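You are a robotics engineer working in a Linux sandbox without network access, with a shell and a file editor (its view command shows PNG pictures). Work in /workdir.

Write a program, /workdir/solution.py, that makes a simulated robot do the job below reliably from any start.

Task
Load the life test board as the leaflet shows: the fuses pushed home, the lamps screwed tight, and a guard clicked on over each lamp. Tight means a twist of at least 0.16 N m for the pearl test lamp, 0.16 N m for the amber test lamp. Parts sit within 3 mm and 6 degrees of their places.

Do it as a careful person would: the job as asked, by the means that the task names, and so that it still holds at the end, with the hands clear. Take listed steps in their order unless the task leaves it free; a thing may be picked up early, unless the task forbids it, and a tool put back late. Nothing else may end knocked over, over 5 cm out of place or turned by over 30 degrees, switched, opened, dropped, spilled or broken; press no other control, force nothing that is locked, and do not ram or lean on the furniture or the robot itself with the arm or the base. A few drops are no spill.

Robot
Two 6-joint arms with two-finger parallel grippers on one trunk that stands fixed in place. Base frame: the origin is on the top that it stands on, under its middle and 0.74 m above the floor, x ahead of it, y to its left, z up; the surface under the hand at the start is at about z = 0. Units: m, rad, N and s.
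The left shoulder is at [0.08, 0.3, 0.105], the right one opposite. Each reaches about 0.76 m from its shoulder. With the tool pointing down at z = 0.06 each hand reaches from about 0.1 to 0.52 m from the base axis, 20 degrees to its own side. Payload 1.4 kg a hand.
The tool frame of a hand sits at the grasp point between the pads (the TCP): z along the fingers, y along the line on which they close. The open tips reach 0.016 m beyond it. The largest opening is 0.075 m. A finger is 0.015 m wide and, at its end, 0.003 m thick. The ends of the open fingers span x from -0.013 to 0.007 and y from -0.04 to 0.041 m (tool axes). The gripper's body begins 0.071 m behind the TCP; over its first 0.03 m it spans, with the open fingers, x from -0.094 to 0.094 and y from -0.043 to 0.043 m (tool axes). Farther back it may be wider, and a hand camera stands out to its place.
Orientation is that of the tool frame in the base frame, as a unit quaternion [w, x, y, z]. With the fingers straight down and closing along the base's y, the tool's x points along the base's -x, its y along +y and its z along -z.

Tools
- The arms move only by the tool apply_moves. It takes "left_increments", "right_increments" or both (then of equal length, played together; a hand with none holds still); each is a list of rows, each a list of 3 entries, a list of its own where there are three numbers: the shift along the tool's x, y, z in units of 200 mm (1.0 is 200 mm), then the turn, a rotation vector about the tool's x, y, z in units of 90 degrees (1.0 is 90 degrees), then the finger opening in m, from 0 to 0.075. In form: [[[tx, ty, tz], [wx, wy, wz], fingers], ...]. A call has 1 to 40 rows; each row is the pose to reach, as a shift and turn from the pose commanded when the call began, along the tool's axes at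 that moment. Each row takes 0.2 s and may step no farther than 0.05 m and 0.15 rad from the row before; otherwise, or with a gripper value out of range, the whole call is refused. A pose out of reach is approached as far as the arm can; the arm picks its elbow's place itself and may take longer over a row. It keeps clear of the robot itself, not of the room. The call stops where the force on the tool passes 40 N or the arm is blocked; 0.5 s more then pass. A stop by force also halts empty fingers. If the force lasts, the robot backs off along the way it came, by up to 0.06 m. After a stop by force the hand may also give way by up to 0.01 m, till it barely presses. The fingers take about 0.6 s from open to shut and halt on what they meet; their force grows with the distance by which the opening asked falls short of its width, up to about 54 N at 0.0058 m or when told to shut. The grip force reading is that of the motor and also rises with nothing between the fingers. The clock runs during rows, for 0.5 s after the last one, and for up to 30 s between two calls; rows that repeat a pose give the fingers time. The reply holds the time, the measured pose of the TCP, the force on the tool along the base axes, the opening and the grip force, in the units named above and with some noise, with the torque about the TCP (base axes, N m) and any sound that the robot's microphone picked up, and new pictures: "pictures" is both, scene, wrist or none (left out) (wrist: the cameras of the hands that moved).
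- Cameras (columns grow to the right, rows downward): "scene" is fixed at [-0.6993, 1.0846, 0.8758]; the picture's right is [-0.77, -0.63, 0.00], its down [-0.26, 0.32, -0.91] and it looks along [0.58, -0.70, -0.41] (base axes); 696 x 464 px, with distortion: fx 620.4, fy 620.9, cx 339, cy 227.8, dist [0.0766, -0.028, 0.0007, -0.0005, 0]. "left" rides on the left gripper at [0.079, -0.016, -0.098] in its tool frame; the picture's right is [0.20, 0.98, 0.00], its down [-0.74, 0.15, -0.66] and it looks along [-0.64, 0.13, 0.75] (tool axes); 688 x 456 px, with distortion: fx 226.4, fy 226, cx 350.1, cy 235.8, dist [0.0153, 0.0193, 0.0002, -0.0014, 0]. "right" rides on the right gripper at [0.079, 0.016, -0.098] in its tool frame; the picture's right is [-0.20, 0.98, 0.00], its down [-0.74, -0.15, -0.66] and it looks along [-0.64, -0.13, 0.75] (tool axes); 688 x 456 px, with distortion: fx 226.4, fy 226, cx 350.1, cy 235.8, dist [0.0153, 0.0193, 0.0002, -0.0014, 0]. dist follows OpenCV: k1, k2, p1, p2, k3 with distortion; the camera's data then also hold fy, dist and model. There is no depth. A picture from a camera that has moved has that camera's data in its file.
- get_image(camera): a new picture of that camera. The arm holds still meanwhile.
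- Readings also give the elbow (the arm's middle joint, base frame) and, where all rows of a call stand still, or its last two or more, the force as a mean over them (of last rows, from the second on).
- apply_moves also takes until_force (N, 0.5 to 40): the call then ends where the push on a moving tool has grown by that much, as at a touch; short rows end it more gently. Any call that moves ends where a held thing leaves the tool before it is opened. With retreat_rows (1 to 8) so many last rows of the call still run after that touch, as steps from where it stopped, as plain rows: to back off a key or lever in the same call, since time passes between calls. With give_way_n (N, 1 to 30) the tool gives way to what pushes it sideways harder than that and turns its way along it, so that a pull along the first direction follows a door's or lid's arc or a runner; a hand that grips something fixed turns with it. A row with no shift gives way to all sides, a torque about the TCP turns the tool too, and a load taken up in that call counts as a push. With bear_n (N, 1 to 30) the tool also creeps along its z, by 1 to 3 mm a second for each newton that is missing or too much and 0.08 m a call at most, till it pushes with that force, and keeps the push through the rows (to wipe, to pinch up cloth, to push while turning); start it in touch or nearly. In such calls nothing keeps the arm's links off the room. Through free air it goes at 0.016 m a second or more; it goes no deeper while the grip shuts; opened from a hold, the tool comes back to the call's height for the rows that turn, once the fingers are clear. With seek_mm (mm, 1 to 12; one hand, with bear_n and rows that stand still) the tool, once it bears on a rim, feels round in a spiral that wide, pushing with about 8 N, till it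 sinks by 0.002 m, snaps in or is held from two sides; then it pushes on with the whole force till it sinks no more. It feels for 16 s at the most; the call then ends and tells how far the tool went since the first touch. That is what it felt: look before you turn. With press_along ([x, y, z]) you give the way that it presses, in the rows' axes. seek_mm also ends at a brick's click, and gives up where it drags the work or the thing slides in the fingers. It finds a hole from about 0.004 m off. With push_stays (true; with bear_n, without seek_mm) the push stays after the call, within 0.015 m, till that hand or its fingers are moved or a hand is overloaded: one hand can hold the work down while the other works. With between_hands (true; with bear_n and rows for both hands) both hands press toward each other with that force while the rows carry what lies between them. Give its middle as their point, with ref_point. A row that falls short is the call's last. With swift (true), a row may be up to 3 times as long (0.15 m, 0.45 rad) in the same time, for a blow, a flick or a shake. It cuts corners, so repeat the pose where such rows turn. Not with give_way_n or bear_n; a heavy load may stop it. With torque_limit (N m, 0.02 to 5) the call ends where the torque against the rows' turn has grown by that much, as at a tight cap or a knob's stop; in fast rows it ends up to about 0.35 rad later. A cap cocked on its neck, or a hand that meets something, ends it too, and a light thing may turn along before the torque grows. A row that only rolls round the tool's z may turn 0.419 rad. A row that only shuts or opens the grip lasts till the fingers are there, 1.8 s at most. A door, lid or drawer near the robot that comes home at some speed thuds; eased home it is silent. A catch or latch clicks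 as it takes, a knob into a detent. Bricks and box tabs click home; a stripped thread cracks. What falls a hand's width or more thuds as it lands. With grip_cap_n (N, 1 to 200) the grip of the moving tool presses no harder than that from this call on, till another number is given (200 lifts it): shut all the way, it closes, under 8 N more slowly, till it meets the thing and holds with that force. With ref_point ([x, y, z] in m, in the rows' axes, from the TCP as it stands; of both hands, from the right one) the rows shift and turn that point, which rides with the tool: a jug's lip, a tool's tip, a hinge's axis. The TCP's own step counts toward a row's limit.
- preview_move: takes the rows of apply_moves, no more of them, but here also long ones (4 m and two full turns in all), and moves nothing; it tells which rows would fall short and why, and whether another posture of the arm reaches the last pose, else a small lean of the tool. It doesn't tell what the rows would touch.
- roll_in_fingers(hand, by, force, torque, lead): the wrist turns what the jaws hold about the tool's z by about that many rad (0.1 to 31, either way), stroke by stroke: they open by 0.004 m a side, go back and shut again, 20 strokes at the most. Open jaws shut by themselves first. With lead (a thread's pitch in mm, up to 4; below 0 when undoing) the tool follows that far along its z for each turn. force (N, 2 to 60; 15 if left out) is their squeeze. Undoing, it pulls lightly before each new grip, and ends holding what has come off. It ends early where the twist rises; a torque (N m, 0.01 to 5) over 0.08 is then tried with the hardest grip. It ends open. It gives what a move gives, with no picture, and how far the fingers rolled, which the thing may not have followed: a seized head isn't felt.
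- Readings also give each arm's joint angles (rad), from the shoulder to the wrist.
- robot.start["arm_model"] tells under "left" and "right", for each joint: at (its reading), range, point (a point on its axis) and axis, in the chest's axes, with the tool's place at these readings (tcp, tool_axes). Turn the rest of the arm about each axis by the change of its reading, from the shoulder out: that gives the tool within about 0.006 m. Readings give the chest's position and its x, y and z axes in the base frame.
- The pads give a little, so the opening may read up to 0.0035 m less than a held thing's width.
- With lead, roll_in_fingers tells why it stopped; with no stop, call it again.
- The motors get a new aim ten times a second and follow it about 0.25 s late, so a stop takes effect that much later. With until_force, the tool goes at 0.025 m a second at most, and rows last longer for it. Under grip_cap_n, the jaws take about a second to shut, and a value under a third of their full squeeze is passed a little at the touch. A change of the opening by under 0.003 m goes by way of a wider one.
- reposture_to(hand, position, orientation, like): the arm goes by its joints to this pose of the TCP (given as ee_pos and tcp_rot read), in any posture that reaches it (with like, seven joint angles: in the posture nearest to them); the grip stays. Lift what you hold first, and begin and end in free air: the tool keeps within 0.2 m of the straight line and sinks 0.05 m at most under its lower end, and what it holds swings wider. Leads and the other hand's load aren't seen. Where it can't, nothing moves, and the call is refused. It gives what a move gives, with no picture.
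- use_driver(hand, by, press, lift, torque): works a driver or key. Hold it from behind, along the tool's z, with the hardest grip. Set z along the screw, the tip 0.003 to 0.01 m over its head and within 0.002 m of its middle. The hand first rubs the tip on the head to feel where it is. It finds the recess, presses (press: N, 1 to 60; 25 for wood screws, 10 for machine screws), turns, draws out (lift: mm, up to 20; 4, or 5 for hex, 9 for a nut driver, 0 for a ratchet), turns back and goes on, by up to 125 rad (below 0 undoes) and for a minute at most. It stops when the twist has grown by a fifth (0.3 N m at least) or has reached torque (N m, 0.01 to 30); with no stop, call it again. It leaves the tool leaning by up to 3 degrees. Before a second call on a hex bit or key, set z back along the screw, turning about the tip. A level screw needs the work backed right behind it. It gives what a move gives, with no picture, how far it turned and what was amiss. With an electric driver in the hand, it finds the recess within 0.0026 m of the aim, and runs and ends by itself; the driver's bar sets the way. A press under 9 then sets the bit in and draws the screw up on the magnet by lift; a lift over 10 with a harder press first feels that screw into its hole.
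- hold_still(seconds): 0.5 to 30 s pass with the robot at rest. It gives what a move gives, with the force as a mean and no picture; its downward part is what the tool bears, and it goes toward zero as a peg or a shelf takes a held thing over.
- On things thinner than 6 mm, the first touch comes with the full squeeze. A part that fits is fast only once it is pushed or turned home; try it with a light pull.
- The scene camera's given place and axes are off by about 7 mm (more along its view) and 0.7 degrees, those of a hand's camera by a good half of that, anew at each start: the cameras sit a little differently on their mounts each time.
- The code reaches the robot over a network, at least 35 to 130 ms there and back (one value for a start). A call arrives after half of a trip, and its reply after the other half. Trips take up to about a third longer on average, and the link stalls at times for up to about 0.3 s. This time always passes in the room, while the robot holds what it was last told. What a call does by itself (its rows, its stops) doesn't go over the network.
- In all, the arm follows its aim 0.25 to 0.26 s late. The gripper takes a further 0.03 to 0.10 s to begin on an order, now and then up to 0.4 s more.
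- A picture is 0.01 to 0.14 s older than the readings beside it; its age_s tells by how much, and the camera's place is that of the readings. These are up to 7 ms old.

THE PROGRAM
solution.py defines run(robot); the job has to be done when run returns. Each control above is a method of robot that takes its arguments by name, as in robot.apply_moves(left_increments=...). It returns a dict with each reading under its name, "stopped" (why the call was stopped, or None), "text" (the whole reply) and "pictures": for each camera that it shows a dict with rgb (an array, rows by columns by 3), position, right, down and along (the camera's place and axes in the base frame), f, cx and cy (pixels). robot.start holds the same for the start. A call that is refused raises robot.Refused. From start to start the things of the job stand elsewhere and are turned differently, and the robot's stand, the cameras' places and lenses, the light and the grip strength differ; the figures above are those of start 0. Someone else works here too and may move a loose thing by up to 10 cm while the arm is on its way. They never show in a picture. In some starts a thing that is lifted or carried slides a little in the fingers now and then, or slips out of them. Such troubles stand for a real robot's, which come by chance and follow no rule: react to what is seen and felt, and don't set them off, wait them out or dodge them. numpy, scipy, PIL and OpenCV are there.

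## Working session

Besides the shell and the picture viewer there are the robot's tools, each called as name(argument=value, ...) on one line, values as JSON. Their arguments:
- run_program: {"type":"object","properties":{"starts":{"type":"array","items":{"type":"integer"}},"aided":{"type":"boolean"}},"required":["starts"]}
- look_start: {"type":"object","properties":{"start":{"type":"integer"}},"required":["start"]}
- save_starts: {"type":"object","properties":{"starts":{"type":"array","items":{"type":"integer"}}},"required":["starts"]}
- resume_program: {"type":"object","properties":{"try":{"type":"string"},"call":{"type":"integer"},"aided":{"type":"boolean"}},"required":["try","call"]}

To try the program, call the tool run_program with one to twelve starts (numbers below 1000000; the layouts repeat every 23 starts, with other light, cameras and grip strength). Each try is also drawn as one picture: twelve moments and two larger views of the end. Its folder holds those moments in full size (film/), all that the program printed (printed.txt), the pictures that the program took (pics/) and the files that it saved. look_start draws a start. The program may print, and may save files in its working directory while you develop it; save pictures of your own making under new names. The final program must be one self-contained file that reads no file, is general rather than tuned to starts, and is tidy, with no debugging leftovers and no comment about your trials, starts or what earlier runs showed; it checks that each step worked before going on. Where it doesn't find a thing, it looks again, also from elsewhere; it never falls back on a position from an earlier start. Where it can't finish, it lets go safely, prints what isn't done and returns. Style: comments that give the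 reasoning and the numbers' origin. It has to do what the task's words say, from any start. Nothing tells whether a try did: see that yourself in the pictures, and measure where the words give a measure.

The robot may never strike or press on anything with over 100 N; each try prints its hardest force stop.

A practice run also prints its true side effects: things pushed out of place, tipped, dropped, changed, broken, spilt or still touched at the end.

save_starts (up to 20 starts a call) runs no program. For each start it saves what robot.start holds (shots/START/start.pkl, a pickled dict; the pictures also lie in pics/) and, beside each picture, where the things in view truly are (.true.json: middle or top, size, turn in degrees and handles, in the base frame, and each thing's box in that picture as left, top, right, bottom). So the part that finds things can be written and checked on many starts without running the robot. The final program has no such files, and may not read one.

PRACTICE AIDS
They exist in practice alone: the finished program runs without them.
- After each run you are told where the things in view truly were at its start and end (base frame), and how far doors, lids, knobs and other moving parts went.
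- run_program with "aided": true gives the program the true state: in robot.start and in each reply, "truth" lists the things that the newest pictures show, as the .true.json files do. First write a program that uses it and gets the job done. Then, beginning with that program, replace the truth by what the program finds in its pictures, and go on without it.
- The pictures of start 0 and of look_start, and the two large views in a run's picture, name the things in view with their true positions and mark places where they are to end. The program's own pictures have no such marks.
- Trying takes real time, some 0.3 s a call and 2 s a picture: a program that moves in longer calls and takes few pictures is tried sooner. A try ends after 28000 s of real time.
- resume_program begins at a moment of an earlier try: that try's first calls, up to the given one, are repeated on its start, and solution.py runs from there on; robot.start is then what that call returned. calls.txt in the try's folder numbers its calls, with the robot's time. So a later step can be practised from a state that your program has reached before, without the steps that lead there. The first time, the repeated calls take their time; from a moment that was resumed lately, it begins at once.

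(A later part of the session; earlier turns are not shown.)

```bash
cd /workdir && cat src/i_run.py
```

```text
# ---------------------------------------------------------------- the job

STEPS = 30           # that one part may take, mishaps included; two or three do as a rule
HEADROOM = 0.012     # a part arrives this much higher than it needs, in case it slid in the fingers
TOUCH = 4            # N, to be sure that a part rests on its seat before it is let go
CATCH = 0.0095       # a fuse stands 7 mm high on its catch, and 12 mm if it has missed the holes
TIGHT = 0.16         # N m, as the task asks
FIRM = TIGHT + 0.25  # the reading that proves it: the wrist's own friction adds up to 0.15 N m
# Tries at finding a hole, in mm along and across the camera's line of sight; along it is less sure.
SEARCH = ((0, 0), (0, 0), (2, 0), (-2, 0), (0, 1.5), (0, -1.5), (4, 0), (-4, 0))
TROUBLES = (Mishap, np.linalg.LinAlgError, cv2.error)     # a fit that degenerates is tried again like any step


class Job:
    """Brings the parts to their stations step by step, and checks each step."""

    def __init__(self, robot):
        self.bench = Bench(robot)
        self.spot = None          # where the part in the hand is to go
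        self.misses = 0           # how often it has failed to get there
        self.attempt = None       # the arm and posture last aimed at, to be shunned after a mishap
        self.touched = None       # the part that the fingers last went for
        self.troubled = False     # a step broke off, so that a hand may be anywhere
        self.searching = False    # a part has gone astray
        self.dead_ends = 0        # how often there was no way to serve the station

    # -- single steps

    def lose(self, part, how):
        if part in self.bench.parts:
            self.bench.parts.remove(part)
        self.searching = bool(self.bench.missing())
        raise Mishap(f"the {part} {how}")

    def approach(self, arm, part, grasp):
        """Bring the open fingers round a part, looking from just above it and again from there."""
        bench, planned, opening = self.bench, part.grip_point, part.opening(grasp)
        self.attempt, self.touched = (arm, arm.joints(part.pose @ grasp)), part
        if part.fallen:
            opening = bench.space(arm, part).roomy_opening(part.pose @ grasp, part.width(grasp), opening)
        bench.travel(arm, bench.space(arm).way_out(part.pose @ grasp)[-1], opening)
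        picture, known = bench.look(arm), len(bench.parts)
        for kind in KINDS:
            if bench.loose(kind) and not part.fallen:
                bench.take_stock([picture], kind)
        if part not in bench.parts or not bench.locate(part, picture):
            self.lose(part, "is not where it was")
        if len(bench.parts) < known:
            self.searching = True
            raise Mishap("another part has been moved, and may now stand in the way")
        if norm(part.grip_point - planned) > 0.015:
            raise Mishap(f"the {part} has moved")
        # Halfway down, the tips are about to pass the part, with 5 mm to spare, or less by a fallen one.
        way = bench.space(arm).way_out(part.pose @ grasp)[::-1]
        arm.follow(way[:3], pace=0.015)
        arm.settle(arm.calibration.tool(way[2], arm.heading), tolerance=0.001 if part.fallen else 0.002, height=0.2)
        arm.follow(way[3:], pace=0.01)
        before = part.grip_point
        if not bench.locate(part, bench.look(arm)) or norm(part.grip_point - before) > 0.008:
            raise Mishap(f"the {part} does not show between the fingers")
        arm.settle(part.pose @ grasp, tolerance=0.001, height=0.8)

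    def shut_on(self, arm, part, grasp):
        arm.grip(0, grip_cap_n=part.SQUEEZE)
        note("   gripped", arm.opening, arm.force, arm.torque * 100)  #D
        if arm.opening < part.width(grasp) / 3:
            self.lose(part, "is not between the fingers")
        # At this squeeze the pads give by 1 to 2 mm.
        if not -0.0028 < arm.opening - part.width(grasp) < 0.002:
            raise Mishap(f"the fingers did not close on the {part}")

    def pick(self, arm, part, grasp, skew):
        bench = self.bench
        self.approach(arm, part, skew @ grasp)
        self.shut_on(arm, part, grasp)
        if part.RACK and part in bench.loose(type(part)) and not part.waiting:
            bench.vacated.append((type(part), part.pose))
        x, _, z = apply(inv(arm.tool), part.grip_point) - apply(inv(grasp), part.GRIP_Z * UP)
        arm.held, part.station, self.touched = part, None, None
        arm.hold = arm.taken = shift(x, 0, z) @ inv(grasp)
        self.lift(arm, part.rise)
        note("   lifted", x * 1e3, z * 1e3, arm.opening, arm.force)  #D

    def lift(self, arm, rise):
        heights = np.linspace(0, rise, int(rise / 0.007) + 2)[1:]
        arm.follow(arm.joints_leaning(shift(0, 0, heights) @ arm.tool, arm.hold[:3, 3]), pace=0.01)

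    def feel_hold(self, arm):
        """The fingers shut when a part slips out of them."""
        part = arm.held
        if arm.opening < part.width(inv(arm.hold)) / 3:
            note("DROP", part, arm.tool[:3, 3] * 1e3)  #D
            arm.held = None
            self.lose(part, "slipped out of the fingers")

    def check_hold(self, arm):
        """Make sure that the part is still in the hand, and measure how it lies there."""
        self.feel_hold(arm)
        # Of a part that was picked off the bench, the fingers may hide most.
        if not self.bench.measure_hold(arm, self.bench.look(arm)) and not arm.held.fallen:
            raise Mishap(f"the {arm.held} does not show in the hand")

    def turns_at(self, arm, spot):
        """The poses that the held part may take at a spot, and what each costs."""
        part, grasp = arm.held, inv(arm.hold)
        targets = spot.pose @ turn("z", part.YAWS if part.ROUND else np.zeros(1))
        return targets, self.bench.space(arm).access(targets @ grasp, part.opening(grasp), spot.rise)

    def best_turn(self, arm, spot):
        while True:
            targets, costs = self.turns_at(arm, spot)
            if np.isinf(costs.min()):
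                raise Mishap(f"the {arm.held} lies too awkwardly in the hand")
            if self.bench.space(arm).admits(targets[costs.argmin()] @ inv(arm.hold), spot.rise):
                return targets[costs.argmin()]

    def insert(self, arm, spot, target):
        """Line the held part up over its target, lower it and push it home; tells whether it went in."""
        part, above = arm.held, shift(0, 0, spot.rise) @ target

        def height():
            return (arm.tool @ arm.hold)[2, 3] - target[2, 3]

        arm.move(above @ inv(arm.hold), pace=0.006)
        self.check_hold(arm)
        arm.settle(above @ inv(arm.hold), arm.hold[:3, 3])
        clicks = arm.clicks
        arm.move(target @ inv(arm.hold), pace=0.004 if spot.rise < 0.05 else 0.008, free=False)
        miss = difference(arm.tool @ arm.hold, target)  #D
        note("   lowered", miss[:3] * 1e3, miss[3:] / DEG, arm.force)  #D
        snaps = spot.final and part.SNAPS
        if height() > CATCH or not snaps:
            arm.press(TOUCH, arm.hold[:3, 3])
            note("   touched", height() * 1e3, arm.force)  #D
        if height() > CATCH:
            return False
        if not snaps:
            # A lamp that only waits in a holder may sink past the thread.
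            return (-0.003 if spot.final else -0.012) < height() < 0.005
        for force in (part.PUSH, 1.5 * part.PUSH):
            arm.press(force, arm.hold[:3, 3])
            note("   pressed", height() * 1e3, arm.force, arm.clicks - clicks)  #D
            if arm.clicks > clicks:
                return True
        # With no click, a light pull tells: 10 mm of the soft arm's give are some 7 N.
        arm.move(shift(0, 0, 0.01) @ arm.tool, free=False)
        note("   pulled", height() * 1e3, arm.force)  #D
        return height() < 0.003

    def place(self, arm, spot):
        """Bring the held part to a spot, and let go once it is in."""
        part, target = arm.held, self.best_turn(arm, spot)
        self.attempt = arm, arm.joints(target @ inv(arm.hold))
        high = shift(0, 0, spot.rise + HEADROOM) @ target @ inv(arm.hold)
        self.bench.travel(arm, arm.joints_leaning(high, arm.hold[:3, 3]))
        self.check_hold(arm)
        sight = unit(((arm.tool @ arm.hold)[:3, 3] - (arm.tool @ MOUNT[arm.hand])[:3, 3]) * [1, 1, 0])
        offsets = np.array(SEARCH) / 1000 @ [sight, np.cross(UP, sight)]
        if not any(self.insert(arm, spot, shift(*offset) @ target) for offset in offsets):
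            raise Mishap(f"the {part} did not go in")
        arm.grip(part.opening(inv(arm.hold)))
        arm.held = None
        part.pose, part.rise, part.station = spot.pose, spot.rise, spot.station
        part.waiting = not spot.final
        self.withdraw(arm)
        if not self.bench.locate(part, self.bench.look(arm), 0.004):
            self.lose(part, "does not show where it was set")
        part.rise += max(0, spot.pose[2, 3] - part.pose[2, 3])
        # Its seat centres a part; one picture measures it only to some 4 mm.
        part.done = spot.final and part.SNAPS and norm(part.pose[:3, 3] - spot.pose[:3, 3]) < 0.008

    def withdraw(self, arm):
        arm.follow(self.bench.space(arm).way_out(arm.tool)[1:], pace=0.015)

    def stroke(self, arm, lamp, yaws):
        """Turn the gripped lamp, following its thread down; tells whether it has become tight."""
        start = lamp.pose
        to_go = (start[2, 3] - self.bench.seat(Lamp, lamp.station)[2, 3] + lamp.THREAD) / lamp.LEAD
        # A stop takes effect 0.25 s late, so the wrist slows down where the seat may come.
        slow = np.clip(to_go - 2.5, 0, yaws[0] - yaws[-1])
        angles = np.r_[np.arange(0, slow, 0.13), np.arange(slow, yaws[0] - yaws[-1] + 0.01, 0.08)][1:]
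        path = shift(0, 0, -lamp.LEAD * angles) @ start @ lamp.grasp(yaws[0] - angles, 0)
        reply = arm.follow(arm.joints(path), free=False, torque_limit=TIGHT)
        turned = (yaws[0] - yaw_of(inv(start) @ arm.tool) + 0.5) % (2 * np.pi) - 0.5
        lamp.pose = shift(0, 0, -lamp.LEAD * turned) @ start
        note("   stroke", round(turned, 2), round(to_go, 1), arm.torque, arm.force)  #D
        if reply["stopped"]:
            # The wrist springs back after a stop, so the last twist is given step by step.
            for _ in range(8):
                arm.send([arm.aim + [0, 0, 0, 0, 0, 0.025]] * 2)
                note("   twist", round(yaw_of(arm.tool) / DEG, 1), round(arm.twist, 2))  #D
                if arm.twist > FIRM:
                    return to_go - turned < 8     # else it has jammed high up on its thread
        return False

    def tighten(self, lamp):
        """Screw a lamp in, stroke by stroke, till the wrist feels the twist."""
        arm, yaws = plan_strokes(self.bench, lamp)
        grasps = lamp.grasp(yaws, 0)
        self.approach(arm, lamp, grasps[0])
        for _ in range(int(lamp.THREAD / lamp.LEAD / (yaws[0] - yaws[-1])) + 4):
            self.shut_on(arm, lamp, grasps[0])
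            lamp.done = self.stroke(arm, lamp, yaws)
            arm.grip(lamp.opening(None))
            if lamp.done:
                break
            back = arm.joints(lamp.pose @ grasps[::-1])
            arm.follow(back[back[:, 5] < max(arm.q[5], back[-1, 5] + 0.01)])
            arm.settle(lamp.pose @ grasps[0], tolerance=0.0014)
        else:
            raise Mishap(f"the {lamp} does not get tight")
        self.withdraw(arm)
        self.bench.locate(lamp, self.bench.look(arm), 0.004)

    def fetch(self, kind, station):
        """Take up the part that is to move next; a fallen one comes first, for it may be in the way."""
        bench, there = self.bench, self.bench.part_at(kind, station)
        fallen = [part for part in bench.parts if part.fallen and isinstance(part, kind)]
        parts = [part for part in bench.parts
                 if part.colour == kind.COLOURS[station] and not part.done and not part.fallen]
        leg = cheapest(plan_rescue(bench, part, station) for part in fallen)
        if np.isinf(leg.cost) and parts:
            leg = plan_transfer(bench, kind, station, [there] if there else parts)
        if np.isinf(leg.cost):
            self.searching, self.dead_ends = True, self.dead_ends + 1
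            raise Mishap(f"no {kind(kind.COLOURS[station], None)} is known that a hand can bring")
        note("PLAN", station + 1, leg.arm.hand, leg.part, leg.part.pose[:2, 3] * 1e3, "yaw %d tilt %d" % (round(yaw_of(leg.grasp) / DEG), round(np.arctan2(-leg.grasp[2, 0], -leg.grasp[2, 2]) / DEG)), "to", leg.spot.station, leg.spot.pose[:2, 3] * 1e3, "lying" * int(tilt_of(leg.spot.pose) > 0.1), "cost %.1f" % leg.cost, "skew" * int(np.trace(leg.skew) < 3.99))  #D
        bench.park(bench.other(leg.arm))
        if bench.space(leg.arm).admits(leg.part.pose @ leg.skew @ leg.grasp, leg.part.rise):
            self.spot, self.misses = leg.spot, 0
            self.pick(leg.arm, leg.part, leg.grasp, leg.skew)

    # -- after a mishap

    def divert(self, arm, station):
        """Choose the easiest spot for setting the held part down, so that it can be gripped anew."""
        for spots in (resting_spots(self.bench, type(arm.held), station), lying_spots(self.bench, arm.held)):
            costs = [self.turns_at(arm, spot)[1].min() for spot in spots]
            if min(costs, default=np.inf) < np.inf:
                self.spot = spots[np.argmin(costs)]
                note("DIVERT", self.spot.station, self.spot.pose[:3, 3] * 1e3)  #D
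                return

    def tidy_up(self, station):
        """Get the hands into free air, and see to it that the next try is not the same as the last."""
        if self.attempt:
            self.attempt[0].shunned.append((self.attempt[1], 1.5))
            self.attempt = None
        for arm in self.bench.arms:
            if arm.held:
                arm.send([arm.aim] * 3)     # time for the fingers to shut if they have become empty
                self.feel_hold(arm)
                for site in (arm.held, self.spot):
                    x, y, z = site.pose[:3, 3] - (arm.tool @ arm.hold)[:3, 3]
                    if np.hypot(x, y) < 0.03 and z + site.rise > 0.004:
                        self.lift(arm, z + site.rise)
                self.misses += 1
                if self.misses >= 6:
                    part = arm.held
                    self.let_go(arm)
                    self.lose(part, "had to be laid aside")
                elif self.misses >= 3:
                    self.divert(arm, station)
            elif arm.tool[2, 3] < 0.16:
                if arm.fingers == 0:
                    arm.grip(min(arm.opening + 0.015, WIDE_OPEN))
                self.withdraw(arm)
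        self.troubled = False

    # -- the whole of it

    def step(self, kind, station):
        """Do the next thing on the way to having a part of this kind fast at the station."""
        bench, there = self.bench, self.bench.part_at(kind, station)
        carrier = next((arm for arm in bench.arms if arm.held), None)
        try:
            if self.troubled:
                self.tidy_up(station)
            elif carrier:
                self.place(carrier, self.spot)
            elif self.touched in bench.parts and self.touched.fallen:
                pushed, self.touched = self.touched, None
                bench.examine(pushed, [])
                self.searching |= pushed not in bench.parts
            elif self.searching:
                bench.survey()
                self.searching = False
            elif there and kind is Lamp:
                self.tighten(there)
            else:
                self.fetch(kind, station)
        except TROUBLES as mishap:
            note("MISHAP", mishap)  #D
            print(f"Station {station + 1}: {mishap}.")
            self.troubled = True

    def load(self, kind):
        """Serve all stations, twice over if need be; tells whether all are done.

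        Those farthest from the parts come first, while other seats are still free to pass a part on.
        """
        bench = self.bench
        home = bench.homes.get(kind, np.zeros(3))
        for station in 2 * sorted(STATIONS, key=lambda n: -norm(bench.seat(kind, n)[:3, 3] - home)):
            self.dead_ends = 0
            for _ in range(STEPS):
                there = bench.part_at(kind, station)
                if self.dead_ends > 1 or (there and (there.done or there.colour != kind.COLOURS[station])):
                    break
                self.step(kind, station)
        return all(bench.is_done(kind, station) for station in STATIONS)

    def finish(self):
        """Set down what is still in a hand, take both hands away and tell what is not done."""
        bench = self.bench
        for arm in bench.arms:
            try:
                if arm.held:
                    self.let_go(arm)
                elif self.troubled:
                    self.tidy_up(None)
                bench.park(arm)
            except TROUBLES as mishap:
                print(f"While finishing: {mishap}.")
        for kind, station in product(KINDS, STATIONS):
            if not bench.is_done(kind, station):
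                print(f"Not done: the {kind.name} at station {station + 1}.")

    def let_go(self, arm):
        """Lower the held part onto the bare mat, however it lies in the hand, and open the fingers."""
        bench, part = self.bench, arm.held
        for place in mat_places(bench, 0.06, lambda place: abs(norm(place - arm.foot) - 0.27), 1):
            x, y, _ = place - arm.foot
            tool = shift(*place) @ turn("z", np.arctan2(y, x)) @ DOWN
            depth = max([0.018] + [apply(arm.hold, z * UP)[2] + radius for z, radius in part.BALLS])
            bench.travel(arm, arm.joints_leaning(shift(0, 0, depth + 0.02) @ tool))
            if arm.hold[2, 2] < -0.95:     # it hangs straight, so that it can stand on its foot
                depth = min(depth, arm.hold[2, 3] + 0.003)
            arm.move(shift(0, 0, depth) @ tool, free=False)
        arm.grip(part.opening(inv(arm.hold)))
        arm.held = None

    def begin(self):
        """Find the board, looking round up to three times; tells whether it was found."""
        for _ in range(3):
            try:
                for arm in self.bench.arms:
                    arm.relax()
                self.bench.survey()
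            except TROUBLES as mishap:
                print(f"While looking round: {mishap}.")
            if self.bench.board is not None:
                return True
        print("The board is nowhere to be seen.")
        return False


def run(robot):
    job = Job(robot)
    if job.begin() and all(job.load(kind) for kind in KINDS):      # in the leaflet's order, each kind in full
        print("The board is loaded.")
    job.finish()
```

```bash
cd /workdir && cat src/g_bench.py
```

```text
# ---------------------------------------------------------------- what is known of the bench

# Looks round the bench: azimuth from the arm's foot, distance, and roll (degrees, towards the arm's
# own side). The first five cover all that is within reach, around the gripper's blind sector.
FIRST_LOOKS = ((50, 0.17, -100), (30, 0.2, 25), (20, 0.17, 0), (-50, 0.17, 25), (-60, 0.26, 25))
MORE_LOOKS = ((60, 0.17, 50), (50, 0.17, -50), (0, 0.26, 0), (-60, 0.26, -75), (-60, 0.17, 100))
PARKING = (75, 0.27, 0)     # so far out that the upper arm leans away from the other hand


class Bench:
    """Finds board and parts, and keeps both arms calibrated against the board."""

    def __init__(self, robot):
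        readings = dict(robot.start)
        self.arms = [Arm(robot, hand, readings) for hand in HANDS]
        self.board = None
        self.parts = []
        self.homes = {}       # the middle of each kind's parts as they were laid out
        self.leaflet = []     # its solid
        self.vacated = []     # (kind, pose) of the places in strip and block from which parts were taken
        self.bare_mat = []    # places with room for a guard
        self.first_pictures = []

    def seat(self, kind, station):
        return self.board @ shift(kind.SEAT[0], STATION_Y[station], kind.SEAT[1])

    def part_at(self, kind, station):
        return next((part for part in self.parts if isinstance(part, kind) and part.station == station), None)

    def is_done(self, kind, station):
        part = self.part_at(kind, station)
        return part is not None and part.done

    def stations_with(self, kind):
        return {part.station for part in self.parts if isinstance(part, kind)} - {None}

    def loose(self, kind):
        """The parts that stand neither on the board nor are in a hand."""
        held = [arm.held for arm in self.arms]
        return [part for part in self.parts if isinstance(part, kind) and part.station is None
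                and part not in held and not part.fallen]

    def missing(self):
        """Kind and colour of the parts whose whereabouts are not known."""
        known = [part.colour for part in self.parts]
        return [(kind, colour) for kind in KINDS for colour in sorted(set(kind.COLOURS))
                if known.count(colour) < kind.COLOURS.count(colour)]

    def other(self, arm):
        return self.arms[arm is self.arms[0]]

    def space(self, arm, without=None):
        """The room of one arm while the other is parked."""
        # The arms' own feet, and the camera pole with its foot between them.
        solids = [solid(shift(*each.foot), 0, 0.105, radius=0.045) for each in self.arms]
        pole = (self.arms[0].foot + self.arms[1].foot) / 2 - [arm.chain.foot[0], 0, 0]
        solids += [solid(shift(*pole), 0, 0.03, radius=0.055), solid(shift(*pole), 0, 0.6, radius=0.035)]
        other = self.other(arm)
        corners = apply(other.calibration.base(), other.chain.corners(self.lookout(other, *PARKING)))
        solids += [rod(a, b, 0.07) for a, b in zip(corners, corners[1:])]
        if self.board is not None:
            solids.append(solid(self.board, 0, BOARD_TOP, *BOARD_HALF))
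            for y in STATION_Y:
                solids.append(solid(self.board @ shift(BASE_X, y, 0), 0, BASE_TOP, BASE_HALF, BASE_HALF))
                solids.append(solid(self.board @ shift(HOLDER_X, y, 0), 0, HOLDER_TOP, 0.018, 0.018))
        for part in self.parts:
            if part is not without and part is not arm.held:
                solids += part.solids()
        for kind, T in self.vacated + [(kind, part.pose) for kind in KINDS for part in self.loose(kind)]:
            if kind.RACK and not self.is_on_board(T[:3, 3]):
                solids.append(solid(T, 0, *kind.RACK))
        # A fallen part comes to rest against things, and the fingers have to make do with the room left.
        return Space(arm, solids + self.leaflet, -0.001 if without and without.fallen else 0.002)

    # -- calibration

    def learn_mount(self, arm, picture):
        """The fingers are in every picture; they tell where the camera sits on the hand."""
        calibration = arm.calibration

        def fit_with(place, spread):
            starts = np.zeros((1, 6)) if calibration.finger_views else 0.004 * np.vstack([np.eye(3, 6), -np.eye(3, 6)])
            fit = max((Fit(picture, lambda eye: finger_edges(arm.hand, picture.opening), place, spread,
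                           (4, 3, 2) if calibration.finger_views else (12, 8, 5, 3, 2), start, 0 * picture.hidden)
                       for start in starts), key=lambda f: f.score)
            note("   fingers", arm.hand, fit.count, round(fit.share, 2), fit.x[:3] * 1e3)  #D
            return fit if fit.share > 0.6 else None

        if calibration.learn(lambda x: inv(calibration.mount(x)), fit_with):
            calibration.finger_views += 1

    def learn_pose(self, arm, picture, found=None):
        """Calibrate the arm against the board; found is a fit of it from a search of the picture."""
        calibration = arm.calibration
        arm.orient(picture)
        covered, hidden = [self.stations_with(kind) for kind in KINDS], picture.hidden.copy()
        for part in self.parts:
            if part is arm.held:
                part.cover(picture, hidden, arm.tool @ arm.hold)
            elif part.station is not None:
                part.cover(picture, hidden, part.pose)

        def fit_with(place, spread):
            sure = calibration.board_views >= 6
            start = difference(found.pose, place(np.zeros(6))) if found else None
            fit = Fit(picture, lambda eye: board_edges(eye, *covered), place, spread,
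                      (5, 4, 3, 2) if sure or found else (10, 8, 5, 3, 2), start, hidden)
            self.last = fit.count, round(fit.share, 2)  #D
            return fit if fit.count >= 30 and fit.share > (0.5 if sure else 0.6) else None

        before = calibration.tool(picture.q, picture.heading)  #D
        if calibration.learn(lambda x: inv(calibration.tool(picture.q, picture.heading, x) @ calibration.mount(x))
                             @ self.board, fit_with):
            calibration.board_views += 1
        arm.orient(picture)
        d = difference(calibration.tool(picture.q, picture.heading), before)  #D
        note("   board", arm.hand, self.last, d[:3] * 1e3, d[3:] / DEG)  #D

    def look(self, arm):
        picture = arm.picture()
        self.learn_pose(arm, picture)
        keep("look", dict(hand=arm.hand, pose=picture.pose, tool=arm.tool, opening=arm.opening, board=self.board, held=arm.held and (arm.held.name, arm.held.colour, arm.hold), parts=[(p.name, p.colour, p.pose, p.station) for p in self.parts]))  #D
        return picture

    def calibrate(self, arm, pictures):
        """Begin with the picture that shows most of the board; that one also fixes the frame."""
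        for picture in pictures[:max(0, 4 - arm.calibration.finger_views)]:
            self.learn_mount(arm, picture)
        first = None
        if not arm.calibration.board_views:
            fits = []
            for picture in pictures:
                arm.orient(picture)
                fit = find_board(picture)
                if fit and fit.share > 0.7 and fit.count > 100:
                    fits.append((fit, picture))
            if not fits:
                return
            fit, first = max(fits, key=lambda pair: pair[0].score)
            if self.board is None:
                # Level the board about the camera, whose place is better known than its lean.
                seen = first.pose @ fit.pose
                level = turn("z", yaw_of(seen))
                x, y, _ = first.pose[:3, 3] - apply(level, inv(fit.pose)[:3, 3])
                self.board = shift(x, y, 0) @ level
            self.learn_pose(arm, first, fit)
        for picture in sorted(pictures, key=lambda p: norm(p.pose[:3, 3] - self.board[:3, 3])):
            if picture is not first:
                self.learn_pose(arm, picture)

    # -- the loose parts

    def is_on_board(self, point):
        return (np.abs(apply(inv(self.board), point)[:2]) < BOARD_HALF).all()

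    def take_stock(self, pictures, kind):
        """Bring the loose parts of a kind up to date: someone may have moved them."""
        fallen = [part.grip_point for part in self.parts if part.fallen and isinstance(part, kind)]
        seen = [part for picture in pictures for part in find_parts(picture, kind)
                if not self.is_on_board(part.grip_point)
                and all(norm((part.grip_point - point)[:2]) > 0.035 for point in fallen)]
        if seen and kind not in self.homes:
            places, evidence = np.array([part.grip_point for part in seen]), np.array([part.evidence for part in seen])
            together = max((evidence * (norm(places - place) < kind.RANGE) for place in places), key=sum)
            self.homes[kind] = together @ places / together.sum()
        known, confirmed = self.loose(kind), []
        for sight in sorted(seen, key=lambda part: -part.quality):
            if norm(sight.grip_point - self.homes[kind]) > kind.RANGE:
                continue
            part = next((part for part in known + confirmed if part.colour == sight.colour
                         and norm(part.grip_point - sight.grip_point) < 0.025), sight)
            if part not in confirmed:
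                confirmed.append(part)
                if sight.quality > 0.3 * part.quality:
                    part.pose, part.quality = sight.pose, sight.quality
            if part is not sight:
                part.evidence += sight.evidence
        unseen = [part for part in known if part not in confirmed
                  and not any(part.is_gone(picture) for picture in pictures)]
        self.parts = [part for part in self.parts if part not in known]
        # There are no more parts than the board takes; the best attested ones count.
        for part in sorted(confirmed + unseen, key=lambda part: -min(part.evidence, 1 if part in confirmed else 0.4)):
            if sum(other.colour == part.colour for other in self.parts) < kind.COLOURS.count(part.colour):
                self.parts.append(part)
        for part in self.parts:  #D
            if isinstance(part, kind) and part in confirmed and part not in known: note("   NEW", part, part.pose[:2, 3] * 1e3, round(part.evidence, 2))  #D
        for part in known:  #D
            if part not in self.parts: note("   GONE", part, part.pose[:2, 3] * 1e3, round(part.evidence, 2), part in unseen)  #D

    def locate(self, part, picture, height_spread=0.0015):
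        """Measure a part from close by; tells whether it is there.

        One on the board stands where its seat has it, even if its outline fades into what lies behind,
        and a fallen one lies as it was examined, even if other things hide it from here.
        """
        lean = 0.04 if part.fallen else 0.01
        fit = part.fit(picture, part.pose, [0.005, 0.005, height_spread, lean, lean, 0.1], (10, 6, 4, 3, 2),
                       picture.hidden_between, part.fallen)
        note("   locate", part, fit.count, round(fit.share, 2), fit.x[:3] * 1e3, fit.x[3:] / DEG, truth(self, part, picture.pose @ fit.pose))  #D
        shown = fit.count >= part.FEWEST_POINTS and fit.share > part.LEAST_SHARE
        if shown:
            part.pose = picture.pose @ fit.pose if part.fallen else part.upright(picture.pose @ fit.pose)
        return shown or part.fallen or (part.station is not None and not part.is_gone(picture))

    def measure_hold(self, arm, picture):
        """Measure how the part lies in the hand; tells whether it is there.

        Between the pads it can only slide along them or swing about the line on which they close.
        """
        part, camera = arm.held, inv(arm.calibration.mount())
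        centre = apply(arm.taken, part.GRIP_Z * UP)

        def fit_with(spread, reaches, start=None):
            return Fit(picture, lambda eye: part.edges(eye, True),
                       lambda x: camera @ about(centre, twist(x)) @ arm.taken,
                       spread, reaches, start, picture.hidden_between)

        fit = fit_with([0.001, 0.0005, 0.001, part.WOBBLE, 0.03, part.WOBBLE], (5, 3, 2))
        if fit.share < 0.8:
            spread = [0.006, 0.0007, 0.006, 2 * part.WOBBLE, 0.25, 2 * part.WOBBLE]
            slid = max((fit_with(spread, (10, 7, 4, 3, 2), [x, 0, z, 0, swing, 0])
                        for x, z in ((0, 0), (0, 0.007), (0.006, 0.003), (-0.006, 0.003))
                        for swing in (0, 0.2, -0.2)), key=lambda f: f.score)
            note("   slid?", fit.count, round(fit.share, 2), round(fit.score, 1), "|", slid.count, round(slid.share, 2), round(slid.score, 1))  #D
            if slid.score > fit.score + 0.15 * slid.count and slid.share > 0.55:
                fit, arm.taken = slid, inv(camera) @ slid.pose
        note("   hold", part, fit.count, round(fit.share, 2), fit.x[:3] * 1e3, fit.x[3:] / DEG, truth(self, part, picture.pose @ fit.pose))  #D
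        shown = fit.count >= 10 and fit.share > part.LEAST_SHARE
        if shown:
            arm.hold = inv(camera) @ fit.pose
        return shown

    def map_mat(self, pictures, cell=0.005):
        """The mat is bare where some picture shows it; a part needs that for 0.05 m all round."""
        bare = white = 0
        for picture in pictures:
            places, rgb, seen = top_view(picture, 0, cell)
            bare = bare | (seen & is_colour(rgb, "green") & (norm(places - picture.pose[:3, 3]) < 0.55))
            white = white + (seen & is_colour(rgb, "pearl")) - 2 * (seen & is_colour(rgb, "green"))
        bare = cv2.morphologyEx(bare.astype(np.uint8), cv2.MORPH_CLOSE, np.ones((3, 3), np.uint8))   # guards' rings
        room = cv2.distanceTransform(bare, cv2.DIST_L2, 5) * cell
        self.bare_mat = places[::6, ::6][room[::6, ::6] > 0.05]
        behind = apply(inv(self.board), places)[..., 0] > BOARD_HALF[0]
        self.leaflet = find_leaflet(places, (white > 1) & (bare == 0) & behind, cell)

    # -- getting about and looking round

    def travel(self, arm, goal, opening=None):
        """Go to a posture by a clear way, with the other arm parked."""
        self.park(self.other(arm))
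        balls = gripper_balls(max(arm.opening, opening or 0))
        if arm.held:
            balls = np.vstack([balls, [np.r_[apply(arm.hold, z * UP), radius] for z, radius in arm.held.BALLS]])
        route = self.space(arm).route(arm.q, goal, balls)
        if route is None:
            raise Mishap(f"the {arm.hand} hand has no clear way")
        arm.follow(route, pace=0.03 if arm.held else 0.04, pause=1, fingers=opening)

    def lookout(self, arm, azimuth, distance, roll):
        """A posture 0.2 m up: clear above all parts, whatever the arm's error."""
        above = shift(*arm.chain.foot) @ turn("z", arm.side * azimuth * DEG) @ shift(distance, 0, 0.2)
        q = arm.chain.solve(above @ turn("y", -12 * DEG) @ DOWN)
        return q + [0, 0, 0, 0, 0, -arm.side * roll * DEG]

    def rise(self, arm):
        """Straight up from wherever the hand is, to the height of the lookouts."""
        tool = arm.tool
        if tool[2, 3] < 0.18:
            heights = np.linspace(0, 0.2 - tool[2, 3], 4)[1:]
            arm.follow(arm.joints_leaning(shift(0, 0, heights) @ tool, most=45 * DEG))

    def park(self, arm):
        parking = self.lookout(arm, *PARKING)
        if np.abs(arm.q - parking).max() > 0.1:
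            self.rise(arm)
            arm.follow([parking])

    def look_round(self, arm, looks):
        self.park(self.other(arm))
        self.rise(arm)
        pictures = []
        for look in looks:
            arm.follow([self.lookout(arm, *look)], fingers=WIDE_OPEN)
            pictures.append(arm.picture())
        self.calibrate(arm, pictures)
        for picture in pictures:
            arm.orient(picture)
            keep("look", dict(hand=arm.hand, pose=picture.pose, tool=picture.pose @ inv(arm.calibration.mount()), opening=picture.opening, board=self.board, held=None, tag="far", parts=[(p.name, p.colour, p.pose, p.station) for p in self.parts]), picture.n)  #D
        return pictures

    def look_at(self, point):
        """Pictures of a point from close by and from three sides."""
        arm = min(self.arms, key=lambda arm: abs(norm(point - arm.foot) - 0.25))
        x, y, _ = point - arm.foot
        above = (shift(*arm.foot) @ turn("z", np.arctan2(y, x))
                 @ shift(np.clip(np.hypot(x, y), 0.17, 0.4), 0, point[2] + np.array([0.1, 0.14, 0.18])))
        pictures = []
        for roll in (-80, 0, 80):
            postures = arm.joints_leaning(above @ turn("z", roll * DEG) @ DOWN, most=45 * DEG)
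            for q in postures[self.space(arm).cost(postures[:, None], gripper_balls(WIDE_OPEN)) < 1][:1]:
                self.travel(arm, q, WIDE_OPEN)
                pictures.append(self.look(arm))
        return pictures

    def examine(self, part, pictures):
        """See how a stray part lies, and whether it is one at all."""
        point, kind = part.grip_point, type(part)
        agreement, T = part.search(pictures + self.look_at(point), point)
        note("   EXAMINED", part, round(agreement, 2), T is not None and (T[:3, 3] * 1e3, truth(self, part, T)))  #D
        if agreement < kind.LEAST_AGREEMENT or not self.is_new(part, apply(T, kind.GRIP_Z * UP), 0.01):
            self.parts.remove(part)
            return
        part.pose = T if tilt_of(T) > 5 * DEG else part.upright(T)
        part.waiting, part.evidence = True, 1.0
        part.rise = max(FALLEN_RISE, kind.SEAT_RISE * (self.is_on_board(T[:3, 3]) and tilt_of(T) < 45 * DEG))
        # A round bulb shows its lean only to some 25 degrees; but right over a seat, a part stands in it.
        for station in set(STATIONS) - self.stations_with(kind):
            off_seat = (part.upright(T) - self.seat(kind, station))[:3, 3]
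            if tilt_of(T) < 25 * DEG and norm(off_seat * [1, 1, 0.4]) < 0.005:
                part.pose, part.station = part.upright(T), station

    def is_new(self, part, point, distance):
        """Whether all other known parts of this one's colour are that far from a point."""
        return all(norm(point - other.grip_point) > distance
                   for other in self.parts if other.colour == part.colour and other is not part)

    def find_strays(self, pictures):
        """Search for the missing parts wherever their colour has turned up since the first look round."""
        for kind, colour in self.missing():
            sample = kind(colour, None)
            fits = [sample.search(pictures, point) for point in new_patches(pictures, self.first_pictures, kind, colour)
                    if self.is_new(sample, point, 2 * kind.BLOB)]
            note("   strays", colour, [float(round(fit[0], 2)) for fit in fits])  #D
            for agreement, T in sorted(fits, key=lambda fit: -fit[0])[:3]:
                part = kind(colour, T)
                if (agreement > 0.7 * kind.LEAST_AGREEMENT and (kind, colour) in self.missing()
                        and self.is_new(part, part.grip_point, 2 * kind.BLOB)):
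                    self.parts.append(part)
                    self.examine(part, pictures)

    def survey(self):
        """Look round with both hands, and from other places too if something is missing."""
        pictures = []
        for looks in (FIRST_LOOKS, MORE_LOOKS):
            for arm in self.arms:
                pictures += self.look_round(arm, looks)
            calibrated = all(arm.calibration.board_views for arm in self.arms)
            if calibrated or (looks is MORE_LOOKS and self.board is not None):
                known = list(self.parts)
                self.map_mat(pictures)
                for kind in KINDS:
                    self.take_stock(pictures, kind)
                if self.first_pictures:
                    # A fallen part may pass for a standing one: a round one from one side, a fuse from any.
                    for part in [part for part in self.parts if part not in known]:
                        if part.evidence < 1.5 or not part.ROUND:
                            self.examine(part, pictures)
                    self.find_strays(pictures)
                if not self.missing():
                    break
        self.first_pictures = self.first_pictures or pictures
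```

```bash
cd /workdir && cat src/d_parts.py
```

```text
# ---------------------------------------------------------------- the parts
# A part's frame lies at its foot, with z up its axis. Sizes are fitted to close-up pictures.

DOWN = turn("y", np.pi)    # fingers straight down, closing along y, the camera on the robot's side
FALLEN_RISE = 0.025        # the lift that frees a part which lies on its side


class Part:
    """Each kind of part states:

    name, and COLOURS at stations 1 to 5 as the leaflet shows them;
    REST_Z, the height of its foot where it is laid out, and FREE_RISE, the lift that frees it there;
    RANGE, how far it may stand from the middle of its fellows, even after being moved by 0.1 m;
    RACK, the height and half sides of the piece of strip or block in which it stands there;
    SEAT, its foot's x and z on the board, and SEAT_RISE, the lift that frees it there;
    GRIP_Z, the height at which it is held, and NIP or FALLEN_NIPS, the tool's x and z of that point;
    YAWS and TILTS of the tool about that point, and BALLS (z, radius) that enclose it in the hand;
    FEWEST_POINTS of its outline that a picture has to show, and their LEAST_SHARE of those in view;
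    LYING, the height of that point and the tilt of its axis when it has fallen over;
    BLOB, the radius of the patch of colour round that point.
    """

    YAWS = np.arange(-180, 180, 15) * DEG
    FALLEN_TILTS = np.r_[0, 12, 24, np.kron([-1, 1], [36, 44, 52, 58, 70, 80, 90])] * DEG
    ROUND = True       # so that it may stand turned any way
    SNAPS = True       # it clicks home under PUSH (N), and is not screwed in
    SQUEEZE = 25       # N: ample for a part's weight and a lamp's twist, and gentle on glass
    WOBBLE = 0.02      # rad that it may lean towards a pad
    LEAST_SHARE = 0.55
    LEAST_AGREEMENT = 0.48     # of a stray part with close views; chance outlines agree by up to 0.4

    def __init__(self, colour, T):
        self.colour, self.pose = colour, T
        self.rise = self.FREE_RISE
        self.station = None      # the station that it stands on
        self.done = False
        self.waiting = False     # set down on the way to its station
        self.quality = 0.0       # of the sighting that gave its pose
        self.evidence = 0.0      # of all sightings

    def __str__(self):
        return f"{self.colour} {self.name}"

    @property
    def grip_point(self):
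        return apply(self.pose, self.GRIP_Z * UP)

    @property
    def fallen(self):
        return self.pose is not None and tilt_of(self.pose) > DEG

    def lying(self):
        """Its poses at rest on its side, with the grip point over the origin."""
        return [shift(0, 0, self.LYING[0]) @ turn("y", self.LYING[1]) @ shift(0, 0, -self.GRIP_Z)]

    def grasp(self, yaw, tilt=0, nip=None):
        """The tool's pose in the part's frame."""
        x, z = nip or self.NIP
        return shift(0, 0, self.GRIP_Z) @ turn("z", yaw) @ turn("y", -tilt) @ DOWN @ shift(-x, 0, -z)

    def grasps(self):
        """All its grasps, in rows that run through the YAWS, and how unsure each is.

        A fallen part lies so low that only the very tips get at it, and in a corner only off its middle.
        """
        tilts, nips = (self.FALLEN_TILTS, self.FALLEN_NIPS) if self.fallen else (self.TILTS, [self.NIP])
        tilt, x, z = np.array([(tilt, *nip) for tilt in tilts for nip in nips]).T[..., None]
        unsure = (tilt / 0.6) ** 2 + np.hypot(x - x[0], z - z[0]) / 0.001
        return self.grasp(self.YAWS, tilt, (x, z)), np.tile(unsure, len(self.YAWS))

    def fit(self, picture, T, spread, reaches, hidden=None, bare=False):
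        """Fit the part near the pose T; spread is that of its grip point and its turn, in base axes."""
        camera, centre = inv(picture.pose), apply(T, self.GRIP_Z * UP)
        return Fit(picture, lambda eye: self.edges(eye, bare), lambda x: camera @ about(centre, twist(x)) @ T,
                   spread, reaches, hidden=hidden)

    def fit_views(self, pictures, T, reaches):
        """Fit the part to several pictures at once; gives how well it agrees (0 to 1) and its pose."""
        wide = spread_of(0.01, 0.3)
        for reach in reaches:
            fits = [self.fit(picture, T, wide, [reach], bare=True) for picture in pictures]
            x = np.linalg.solve(np.linalg.inv(wide) + sum(fit.information for fit in fits),
                                sum(np.linalg.solve(fit.covariance, fit.x) for fit in fits))
            T = about(apply(T, self.GRIP_Z * UP), twist(x)) @ T
        height = apply(T, self.GRIP_Z * UP)[2] - self.LYING[0]
        if min(T[2, 3], height) < -0.006 or (tilt_of(T) > 150 * DEG and height > 0.01):
            return 0.0, T     # it would reach into the bench, or hover on its head
        fits = [self.fit(picture, T, spread_of(0.001, 0.01), [2], bare=True) for picture in pictures]
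        coloured = np.mean([self.coloured(picture, fit.pose, fit.edges) for picture, fit in zip(pictures, fits)])
        return np.mean([fit.matched.mean() for fit in fits]) * min(1, coloured / 0.6), T

    def centred(self, pictures, point):
        """The middle of the body near a point that has the part's colour in all the pictures."""
        grid = point + self.BLOB / 4 * np.mgrid[-12:13, -12:13, -12:13].reshape(3, -1).T
        votes = np.mean([is_colour(picture.sample(picture.project(grid)), self.colour) for picture in pictures], 0)
        for _ in range(6):
            weights = (votes ** 8 * (grid[:, 2] > 0) + 1e-4) * np.exp(-0.5 * (norm(grid - point) / self.BLOB) ** 2)
            point = weights @ grid / weights.sum()
        return point

    def search(self, pictures, point):
        """The same for a part that lies any way round with its grip point near that point."""
        around = np.vstack([np.eye(3), -np.eye(3)])
        views = sorted((picture for picture in pictures if apply(inv(picture.pose), point)[2] > 0.05
                        and picture.free(picture.project(point + 0.02 * around)).all()),
                       key=lambda picture: norm(picture.pose[:3, 3] - point))[:3]
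        if len(views) < 2:
            return 0.0, None

        def best_from(starts):
            rough = sorted((self.fit_views(views[:2], T, (9, 5)) for T in starts), key=lambda fit: -fit[0])
            return max((self.fit_views(views, T, (6, 4, 3, 2)) for _, T in rough[:7]), key=lambda fit: fit[0])

        headings, rolls = (range(0, 360, 15), (0,)) if self.ROUND else (range(0, 360, 30), (0, 90))
        angles = [(0, 0, 0), *product(headings, (0.15, 0.7, self.LYING[1]), rolls)]     # upright, leaning, lying
        if not self.ROUND:
            angles += product(range(0, 180, 30), [np.pi], [0])                           # on its head
        turns = np.array([turn("z", heading * DEG) @ turn("y", tilt) @ turn("z", roll * DEG)
                          for heading, tilt, roll in angles]) @ shift(0, 0, -self.GRIP_Z)
        _, best = max((best_from(shift(*at) @ turns) for at in (point, self.centred(views, point))),
                      key=lambda fit: fit[0])
        return best_from([best, *shift(*0.009 * around.T) @ best])     # it may have caught on an inner edge

    def upright(self, T):
        """The pose of a standing part that has its grip point where T has it."""
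        return shift(*apply(T, self.GRIP_Z * UP) - self.GRIP_Z * UP) @ turn("z", 0 if self.ROUND else yaw_of(T))

    def cover(self, picture, mask, T):
        """Mark in a mask what the part hides at the pose T."""
        local = inv(picture.pose) @ T
        picture.cover(mask, apply(local, self.edges(inv(local)[:3, 3], True)[:, :3]), 2)

    def coloured(self, picture, local, edges):
        """The share of the part's colour within these edges, at a pose in the camera's frame."""
        return is_colour(picture.sample(picture.pixels(apply(local, self.within(edges)))), self.colour).mean()

    def is_shown(self, picture, fit):
        """Whether a fit is this part: most of its outline is there, and its colour within."""
        return (fit.count >= self.FEWEST_POINTS and fit.share >= Part.LEAST_SHARE
                and self.coloured(picture, fit.pose, fit.edges[fit.visible]) > 0.4)

    def is_gone(self, picture):
        """Whether a picture shows the part's place well, and next to none of its colour there."""
        local = inv(picture.pose) @ self.pose
        points = apply(local, self.within(self.edges(inv(local)[:3, 3], False)))
        within = picture.pixels(points)
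        if norm(local[:3, 3]) > 0.35 or points[:, 2].min() < 0.02 or picture.free(within).mean() < 0.5:
            return False
        return is_colour(picture.sample(within[picture.free(within)]), self.colour).mean() < 0.1

    def within(self, edges):
        """Points well inside the outline."""
        return (edges[:, :3] + self.GRIP_Z * UP) / 2


class Fuse(Part):
    name, COLOURS = "fuse", ("red", "blue", "red", "red", "blue")
    REST_Z, FREE_RISE, RANGE, RACK = 0.005, 0.020, 0.22, (0.0125, 0.015, 0.025)
    SEAT, SEAT_RISE = (BASE_X, BASE_TOP - 0.012), 0.015      # its pins are 12 mm long
    GRIP_Z, NIP, FALLEN_NIPS = 0.027, (-0.002, 0.007), list(product((0, 0.006, -0.006), (0.015, 0.022)))
    FALLEN_TILTS = np.r_[Part.FALLEN_TILTS, np.kron([-DEG, DEG], [100, 112, 126, 135, 144, 160, 180])]
    YAWS, TILTS = np.array([0, 90, -90, 180]) * DEG, np.array([0, 10, 20, 30, 40, -10, -20]) * DEG
    BALLS = ((0.009, 0.011), (0.024, 0.017))
    FEWEST_POINTS, ROUND, WOBBLE = 14, False, 0.006
    PUSH, SQUEEZE = 18, 40       # the pads' friction has to bear the push
    LYING, BLOB = (0.007, 90 * DEG), 0.012

    def width(self, grasp):
        return 0.030 if abs(grasp[1, 1]) > 0.7 else 0.014

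    def opening(self, grasp):
        """Lengthwise, the fingers have to go down the 18 mm gaps between the fuses."""
        if self.fallen:
            return self.width(grasp) + 0.006
        return 0.041 if abs(grasp[1, 1]) > 0.7 else 0.032

    def lying(self):
        """On a broad side, a narrow side or its head."""
        sides = shift(0, 0, np.array([0, 0.008, 0.008, 0])) @ super().lying()[0] @ turn("z", self.YAWS)
        return [*sides, shift(0, 0, 0.0368) @ DOWN]

    def grasps(self):
        """The last 3 mm of the pads have to lie well within the body."""
        grasps, unsure = super().grasps()
        on_body = (np.abs(apply(grasps, [0, 0, 0.013]) - 0.0246 * UP) < [0.0045, 0.012, 0.009]).all(-1)
        return grasps, np.where(on_body, unsure, np.inf)

    def solids(self):
        return [solid(self.pose, 0, 0.036, 0.007, 0.015)]

    def edges(self, eye, bare):
        """The body is a box with rounded edges; a face seen at under 12 degrees only mirrors the mat."""
        colour, rounding = REDDISH if self.colour == "red" else BLUISH, 0.0016
        centre, half, axes = 0.0246 * UP, np.array([0.0067, 0.0148, 0.0122]) - rounding, np.eye(3)
        edges = []
        for i, count in enumerate((4, 7, 6)):
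            for s, t in ((1, 1), (1, -1), (-1, 1), (-1, -1)):
                a, b = s * axes[i - 1], t * axes[i - 2]
                points = centre + (a + b + np.linspace(-0.8, 0.8, count)[:, None] * axes[i]) * half
                edges.append(crease_edge(eye, points, axes[i], a, b, colour, grazing=0.2))
        edges = np.vstack(edges)
        normal = unit(np.cross(edges[:, 3:6], eye - edges[:, :3]))
        edges[:, 6:9] = normal * np.sign((normal * edges[:, 6:9]).sum(1))[:, None]
        edges[:, :3] += rounding * edges[:, 6:9]
        return np.vstack([edges, self.pin_edges(eye)]) if bare else edges

    @staticmethod
    def pin_edges(eye):
        """The flanks of the brass pins, as far as they are neither behind the body nor in front of it."""
        edges = np.vstack([cone_edge(eye - [0, y, 0], (0.002, 0.001), (0.002, 0.011), [1, 0, -1], 3) + y * np.eye(12)[1]
                           for y in (PIN_Y, -PIN_Y)])
        sight = eye - edges[:, :3]
        at_body = edges[:, :2] + sight[:, :2] * (0.0124 - edges[:, 2:3]) / (sight[:, 2:] + 1e-9)
        return edges[(np.abs(at_body) > [0.009, 0.017]).any(1)]

    def within(self, edges):
        """Near the body's outline, for the top bears white lettering."""
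        return (edges[:, :3] - 0.002 * edges[:, 6:9])[edges[:, 2] > 0.011]

    @classmethod
    def guesses(cls, picture, cell=0.003):
        places, rgb, seen = top_view(picture, cls.REST_Z + 0.025, cell)
        for colour in ("red", "blue"):
            score = cv2.GaussianBlur((seen & is_colour(rgb, colour)).astype(np.float32), None, 0.009 / cell)
            for _, i, j in peaks(score, 7, 9, 0.3):
                at = shift(*places[i, j, :2], cls.REST_Z)
                yield colour, [at @ turn("z", yaw * DEG) for yaw in (0, 25, -25, 55, -55, 90)]


class Lamp(Part):
    name, COLOURS = "lamp", ("pearl", "amber", "pearl", "pearl", "amber")
    REST_Z, FREE_RISE, RANGE, RACK = 0.005, 0.026, 0.25, (0.018, 0.05, 0.05)
    SEAT, SEAT_RISE = (HOLDER_X, HOLDER_TOP - 0.0173), 0.021    # where it meets the thread
    GRIP_Z, NIP, FALLEN_NIPS = 0.064, (-0.002, 0.002), [(-0.001, 0.010), (-0.001, 0.013)]     # the bulb's middle
    THREAD, LEAD = 0.009, 0.0036 / (2 * np.pi)                 # how far it screws in, and per rad
    TILTS = np.arange(0, 41, 8) * DEG
    BALLS = ((0.011, 0.014), (0.035, 0.016), (0.064, 0.0245))
    FEWEST_POINTS, SNAPS = 18, False
    LYING, BLOB = (0.024, 79 * DEG), 0.022

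    def width(self, grasp):
        return 0.049

    def opening(self, grasp):
        return 0.056 if self.fallen else 0.068

    def solids(self):
        return [solid(self.pose, 0.012, 0.05, radius=0.015), solid(self.pose, 0.06, 0.064, radius=0.0245)]

    def edges(self, eye, bare):
        """Glass and metal are lighter or darker than what lies behind them, as the light falls."""
        centre, radius = self.GRIP_Z * UP, 0.0241
        neck = ((0.0129, 0.008), (0.0129, 0.028), (0.0152, 0.038), (0.0202, 0.050))[0 if bare else 2:]
        edges = [cone_edge(eye, low, high, ANY_STEP, 4) for low, high in zip(neck, neck[1:])]
        if bare:
            edges.append(rim_edge(eye, 0.0127, 0.0078, -1, 1, ANY_STEP, 24))
        edges = np.vstack(edges)
        behind_bulb = norm(np.cross(unit(edges[:, :3] - eye), centre - eye)) < radius
        bulb = ball_edge(eye, centre, radius, ANY_STEP, 40)
        return np.vstack([edges[~behind_bulb], bulb[bulb[:, 8] > -0.45]])

    @classmethod
    def guesses(cls, picture, cell=0.004):
        places, rgb, seen = top_view(picture, cls.REST_Z + cls.GRIP_Z, cell)
        for colour in ("pearl", "amber"):
            mask = (seen & is_colour(rgb, colour)).astype(np.float32)
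            score = cv2.GaussianBlur(mask, None, 0.012 / cell) - 0.7 * cv2.GaussianBlur(mask, None, 0.035 / cell)
            for _, i, j in peaks(score, 14, 10, 0.33):
                at = shift(*places[i, j, :2], cls.REST_Z)
                away = unit(places[i, j] - picture.pose[:3, 3]) * [1, 1, 0]
                yield colour, [shift(*s * away) @ at for s in (0, 0.02, -0.02)]


class Guard(Part):
    name, COLOURS = "guard", ("black",) * 5
    REST_Z, FREE_RISE, RANGE, RACK = 0.0, 0.010, 0.40, None
    SEAT, SEAT_RISE = (HOLDER_X, BOARD_TOP), 0.093      # its ring has to pass the bulb's top
    GRIP_Z, NIP = 0.108, (0.0015, 0.012)                # the fingertips hold the knob, clear of its flange
    FALLEN_NIPS = [NIP]
    TILTS = np.array([0, 10, 18, 24, 30, 36, 42]) * DEG
    BALLS = ((0.016, 0.033), (0.045, 0.031), (0.072, 0.030))
    FALLEN_TILTS = Part.FALLEN_TILTS[Part.FALLEN_TILTS >= 0]     # else the fingers' flare meets the flange
    FEWEST_POINTS, LEAST_SHARE, LEAST_AGREEMENT = 30, 0.45, 0.35     # wires and lamp hide some of the ring
    PUSH = 10
    LYING, BLOB = (0.025, 94 * DEG), 0.010

    def __str__(self):
        return self.name

    def width(self, grasp):
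        return 0.018

    def opening(self, grasp):
        return 0.032 if self.fallen else 0.044

    def solids(self):
        return [solid(self.pose, 0.01, 0.07, radius=0.030), solid(self.pose, 0.09, 0.105, radius=0.012)]

    def edges(self, eye, bare):
        """Only the black ring and knob count; the wires mirror the mat.

        Lit from above they are as bright as the mat in the shade, but less green.
        """
        colour = [0.3, -1.0, 0.0]
        rims = ((0.0291, 0, -1, 1, 32), (0.0291, 0.0112, 1, 1, 32),          # the ring's outside
                (0.0261, 0, -1, -1, 24), (0.0261, 0.0112, 1, -1, 24),        # its inside
                (0.0118, 0.0942, -1, 1, 20), (0.0088, 0.1136, 1, 1, 20))     # the knob's flange and top
        return np.vstack([rim_edge(eye, radius, z, up, out, colour, count) for radius, z, up, out, count in rims]
                         + [cone_edge(eye, (0.0291, 0), (0.0291, 0.0112), colour, 2),
                            cone_edge(eye, (0.0088, 0.105), (0.0088, 0.1136), colour, 3)])

    def cover(self, picture, mask, T):
        """A cage hides next to nothing."""

    def within(self, edges):
        on_ring = edges[:, 2:3] < 0.05
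        return np.where(on_ring, unit(edges[:, :3] * [1, 1, 0]) * 0.0276 + 0.0056 * UP, 0.103 * UP)

    @classmethod
    def guesses(cls, picture, cell=0.003):
        places, rgb, seen = top_view(picture, 0.006, cell)
        radius = norm(np.moveaxis(np.mgrid[-16:17, -16:17], 0, -1)) * cell
        ring, around = np.abs(radius - 0.028) < 0.004, (radius < 0.018) | (np.abs(radius - 0.043) < 0.005)
        black = (seen & is_colour(rgb, "black")).astype(np.float32)
        score = cv2.filter2D(black, -1, ring / ring.sum() - around / around.sum())
        for _, i, j in peaks(score, 10, 12, 0.2):
            yield "black", [shift(*places[i, j, :2], cls.REST_Z)]


KINDS = (Fuse, Lamp, Guard)    # in the leaflet's order


def find_parts(picture, kind):
    """The parts of a kind that a picture shows standing as they were laid out."""
    found = []
    for colour, guesses in kind.guesses(picture):
        part, fits = kind(colour, None), []
        for guess in guesses:
            fits.append(part.fit(picture, guess, [0.015, 0.015, 0.0015, 0.01, 0.01, 0.4], (9, 6, 4, 3, 2)))
            if fits[-1].share > 0.85:
                break
        fit = max(fits, key=lambda f: f.score)
        if part.is_shown(picture, fit):
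            part.pose = part.upright(picture.pose @ fit.pose)
            part.evidence = fit.share ** 2 * fit.count / len(fit.edges)
            part.quality = part.evidence / norm(fit.pose[:3, 3]) ** 2
            found.append(part)
    return found


def colour_map(pictures, colour, z, cell):
    """How far the pictures, the near ones above all, agree on a colour at each place of a level."""
    total, weights = 0, 10      # as if one more picture, from 0.3 m, showed nothing
    for picture in pictures:
        places, rgb, seen = top_view(picture, z, cell)
        weight = seen / (norm(places - picture.pose[:3, 3]) ** 2 + 0.01)
        total, weights = total + weight * is_colour(rgb, colour), weights + weight
    return total / weights


def new_patches(pictures, earlier, kind, colour, cell=0.005):
    """The points at which a patch of a part's colour has turned up since the earlier pictures."""
    levels = np.arange(kind.LYING[0], kind.GRIP_Z + 0.045, kind.BLOB)
    gain = np.array([cv2.GaussianBlur(colour_map(pictures, colour, z, cell) - colour_map(earlier, colour, z, cell),
                                      None, kind.BLOB / 2 / cell) for z in levels])
    places = top_view(pictures[0], 0, cell)[0]
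    return [places[i, j] + levels[gain[:, i, j].argmax()] * UP for _, i, j in peaks(gain.max(0), 16, 9, 0.25)]
```

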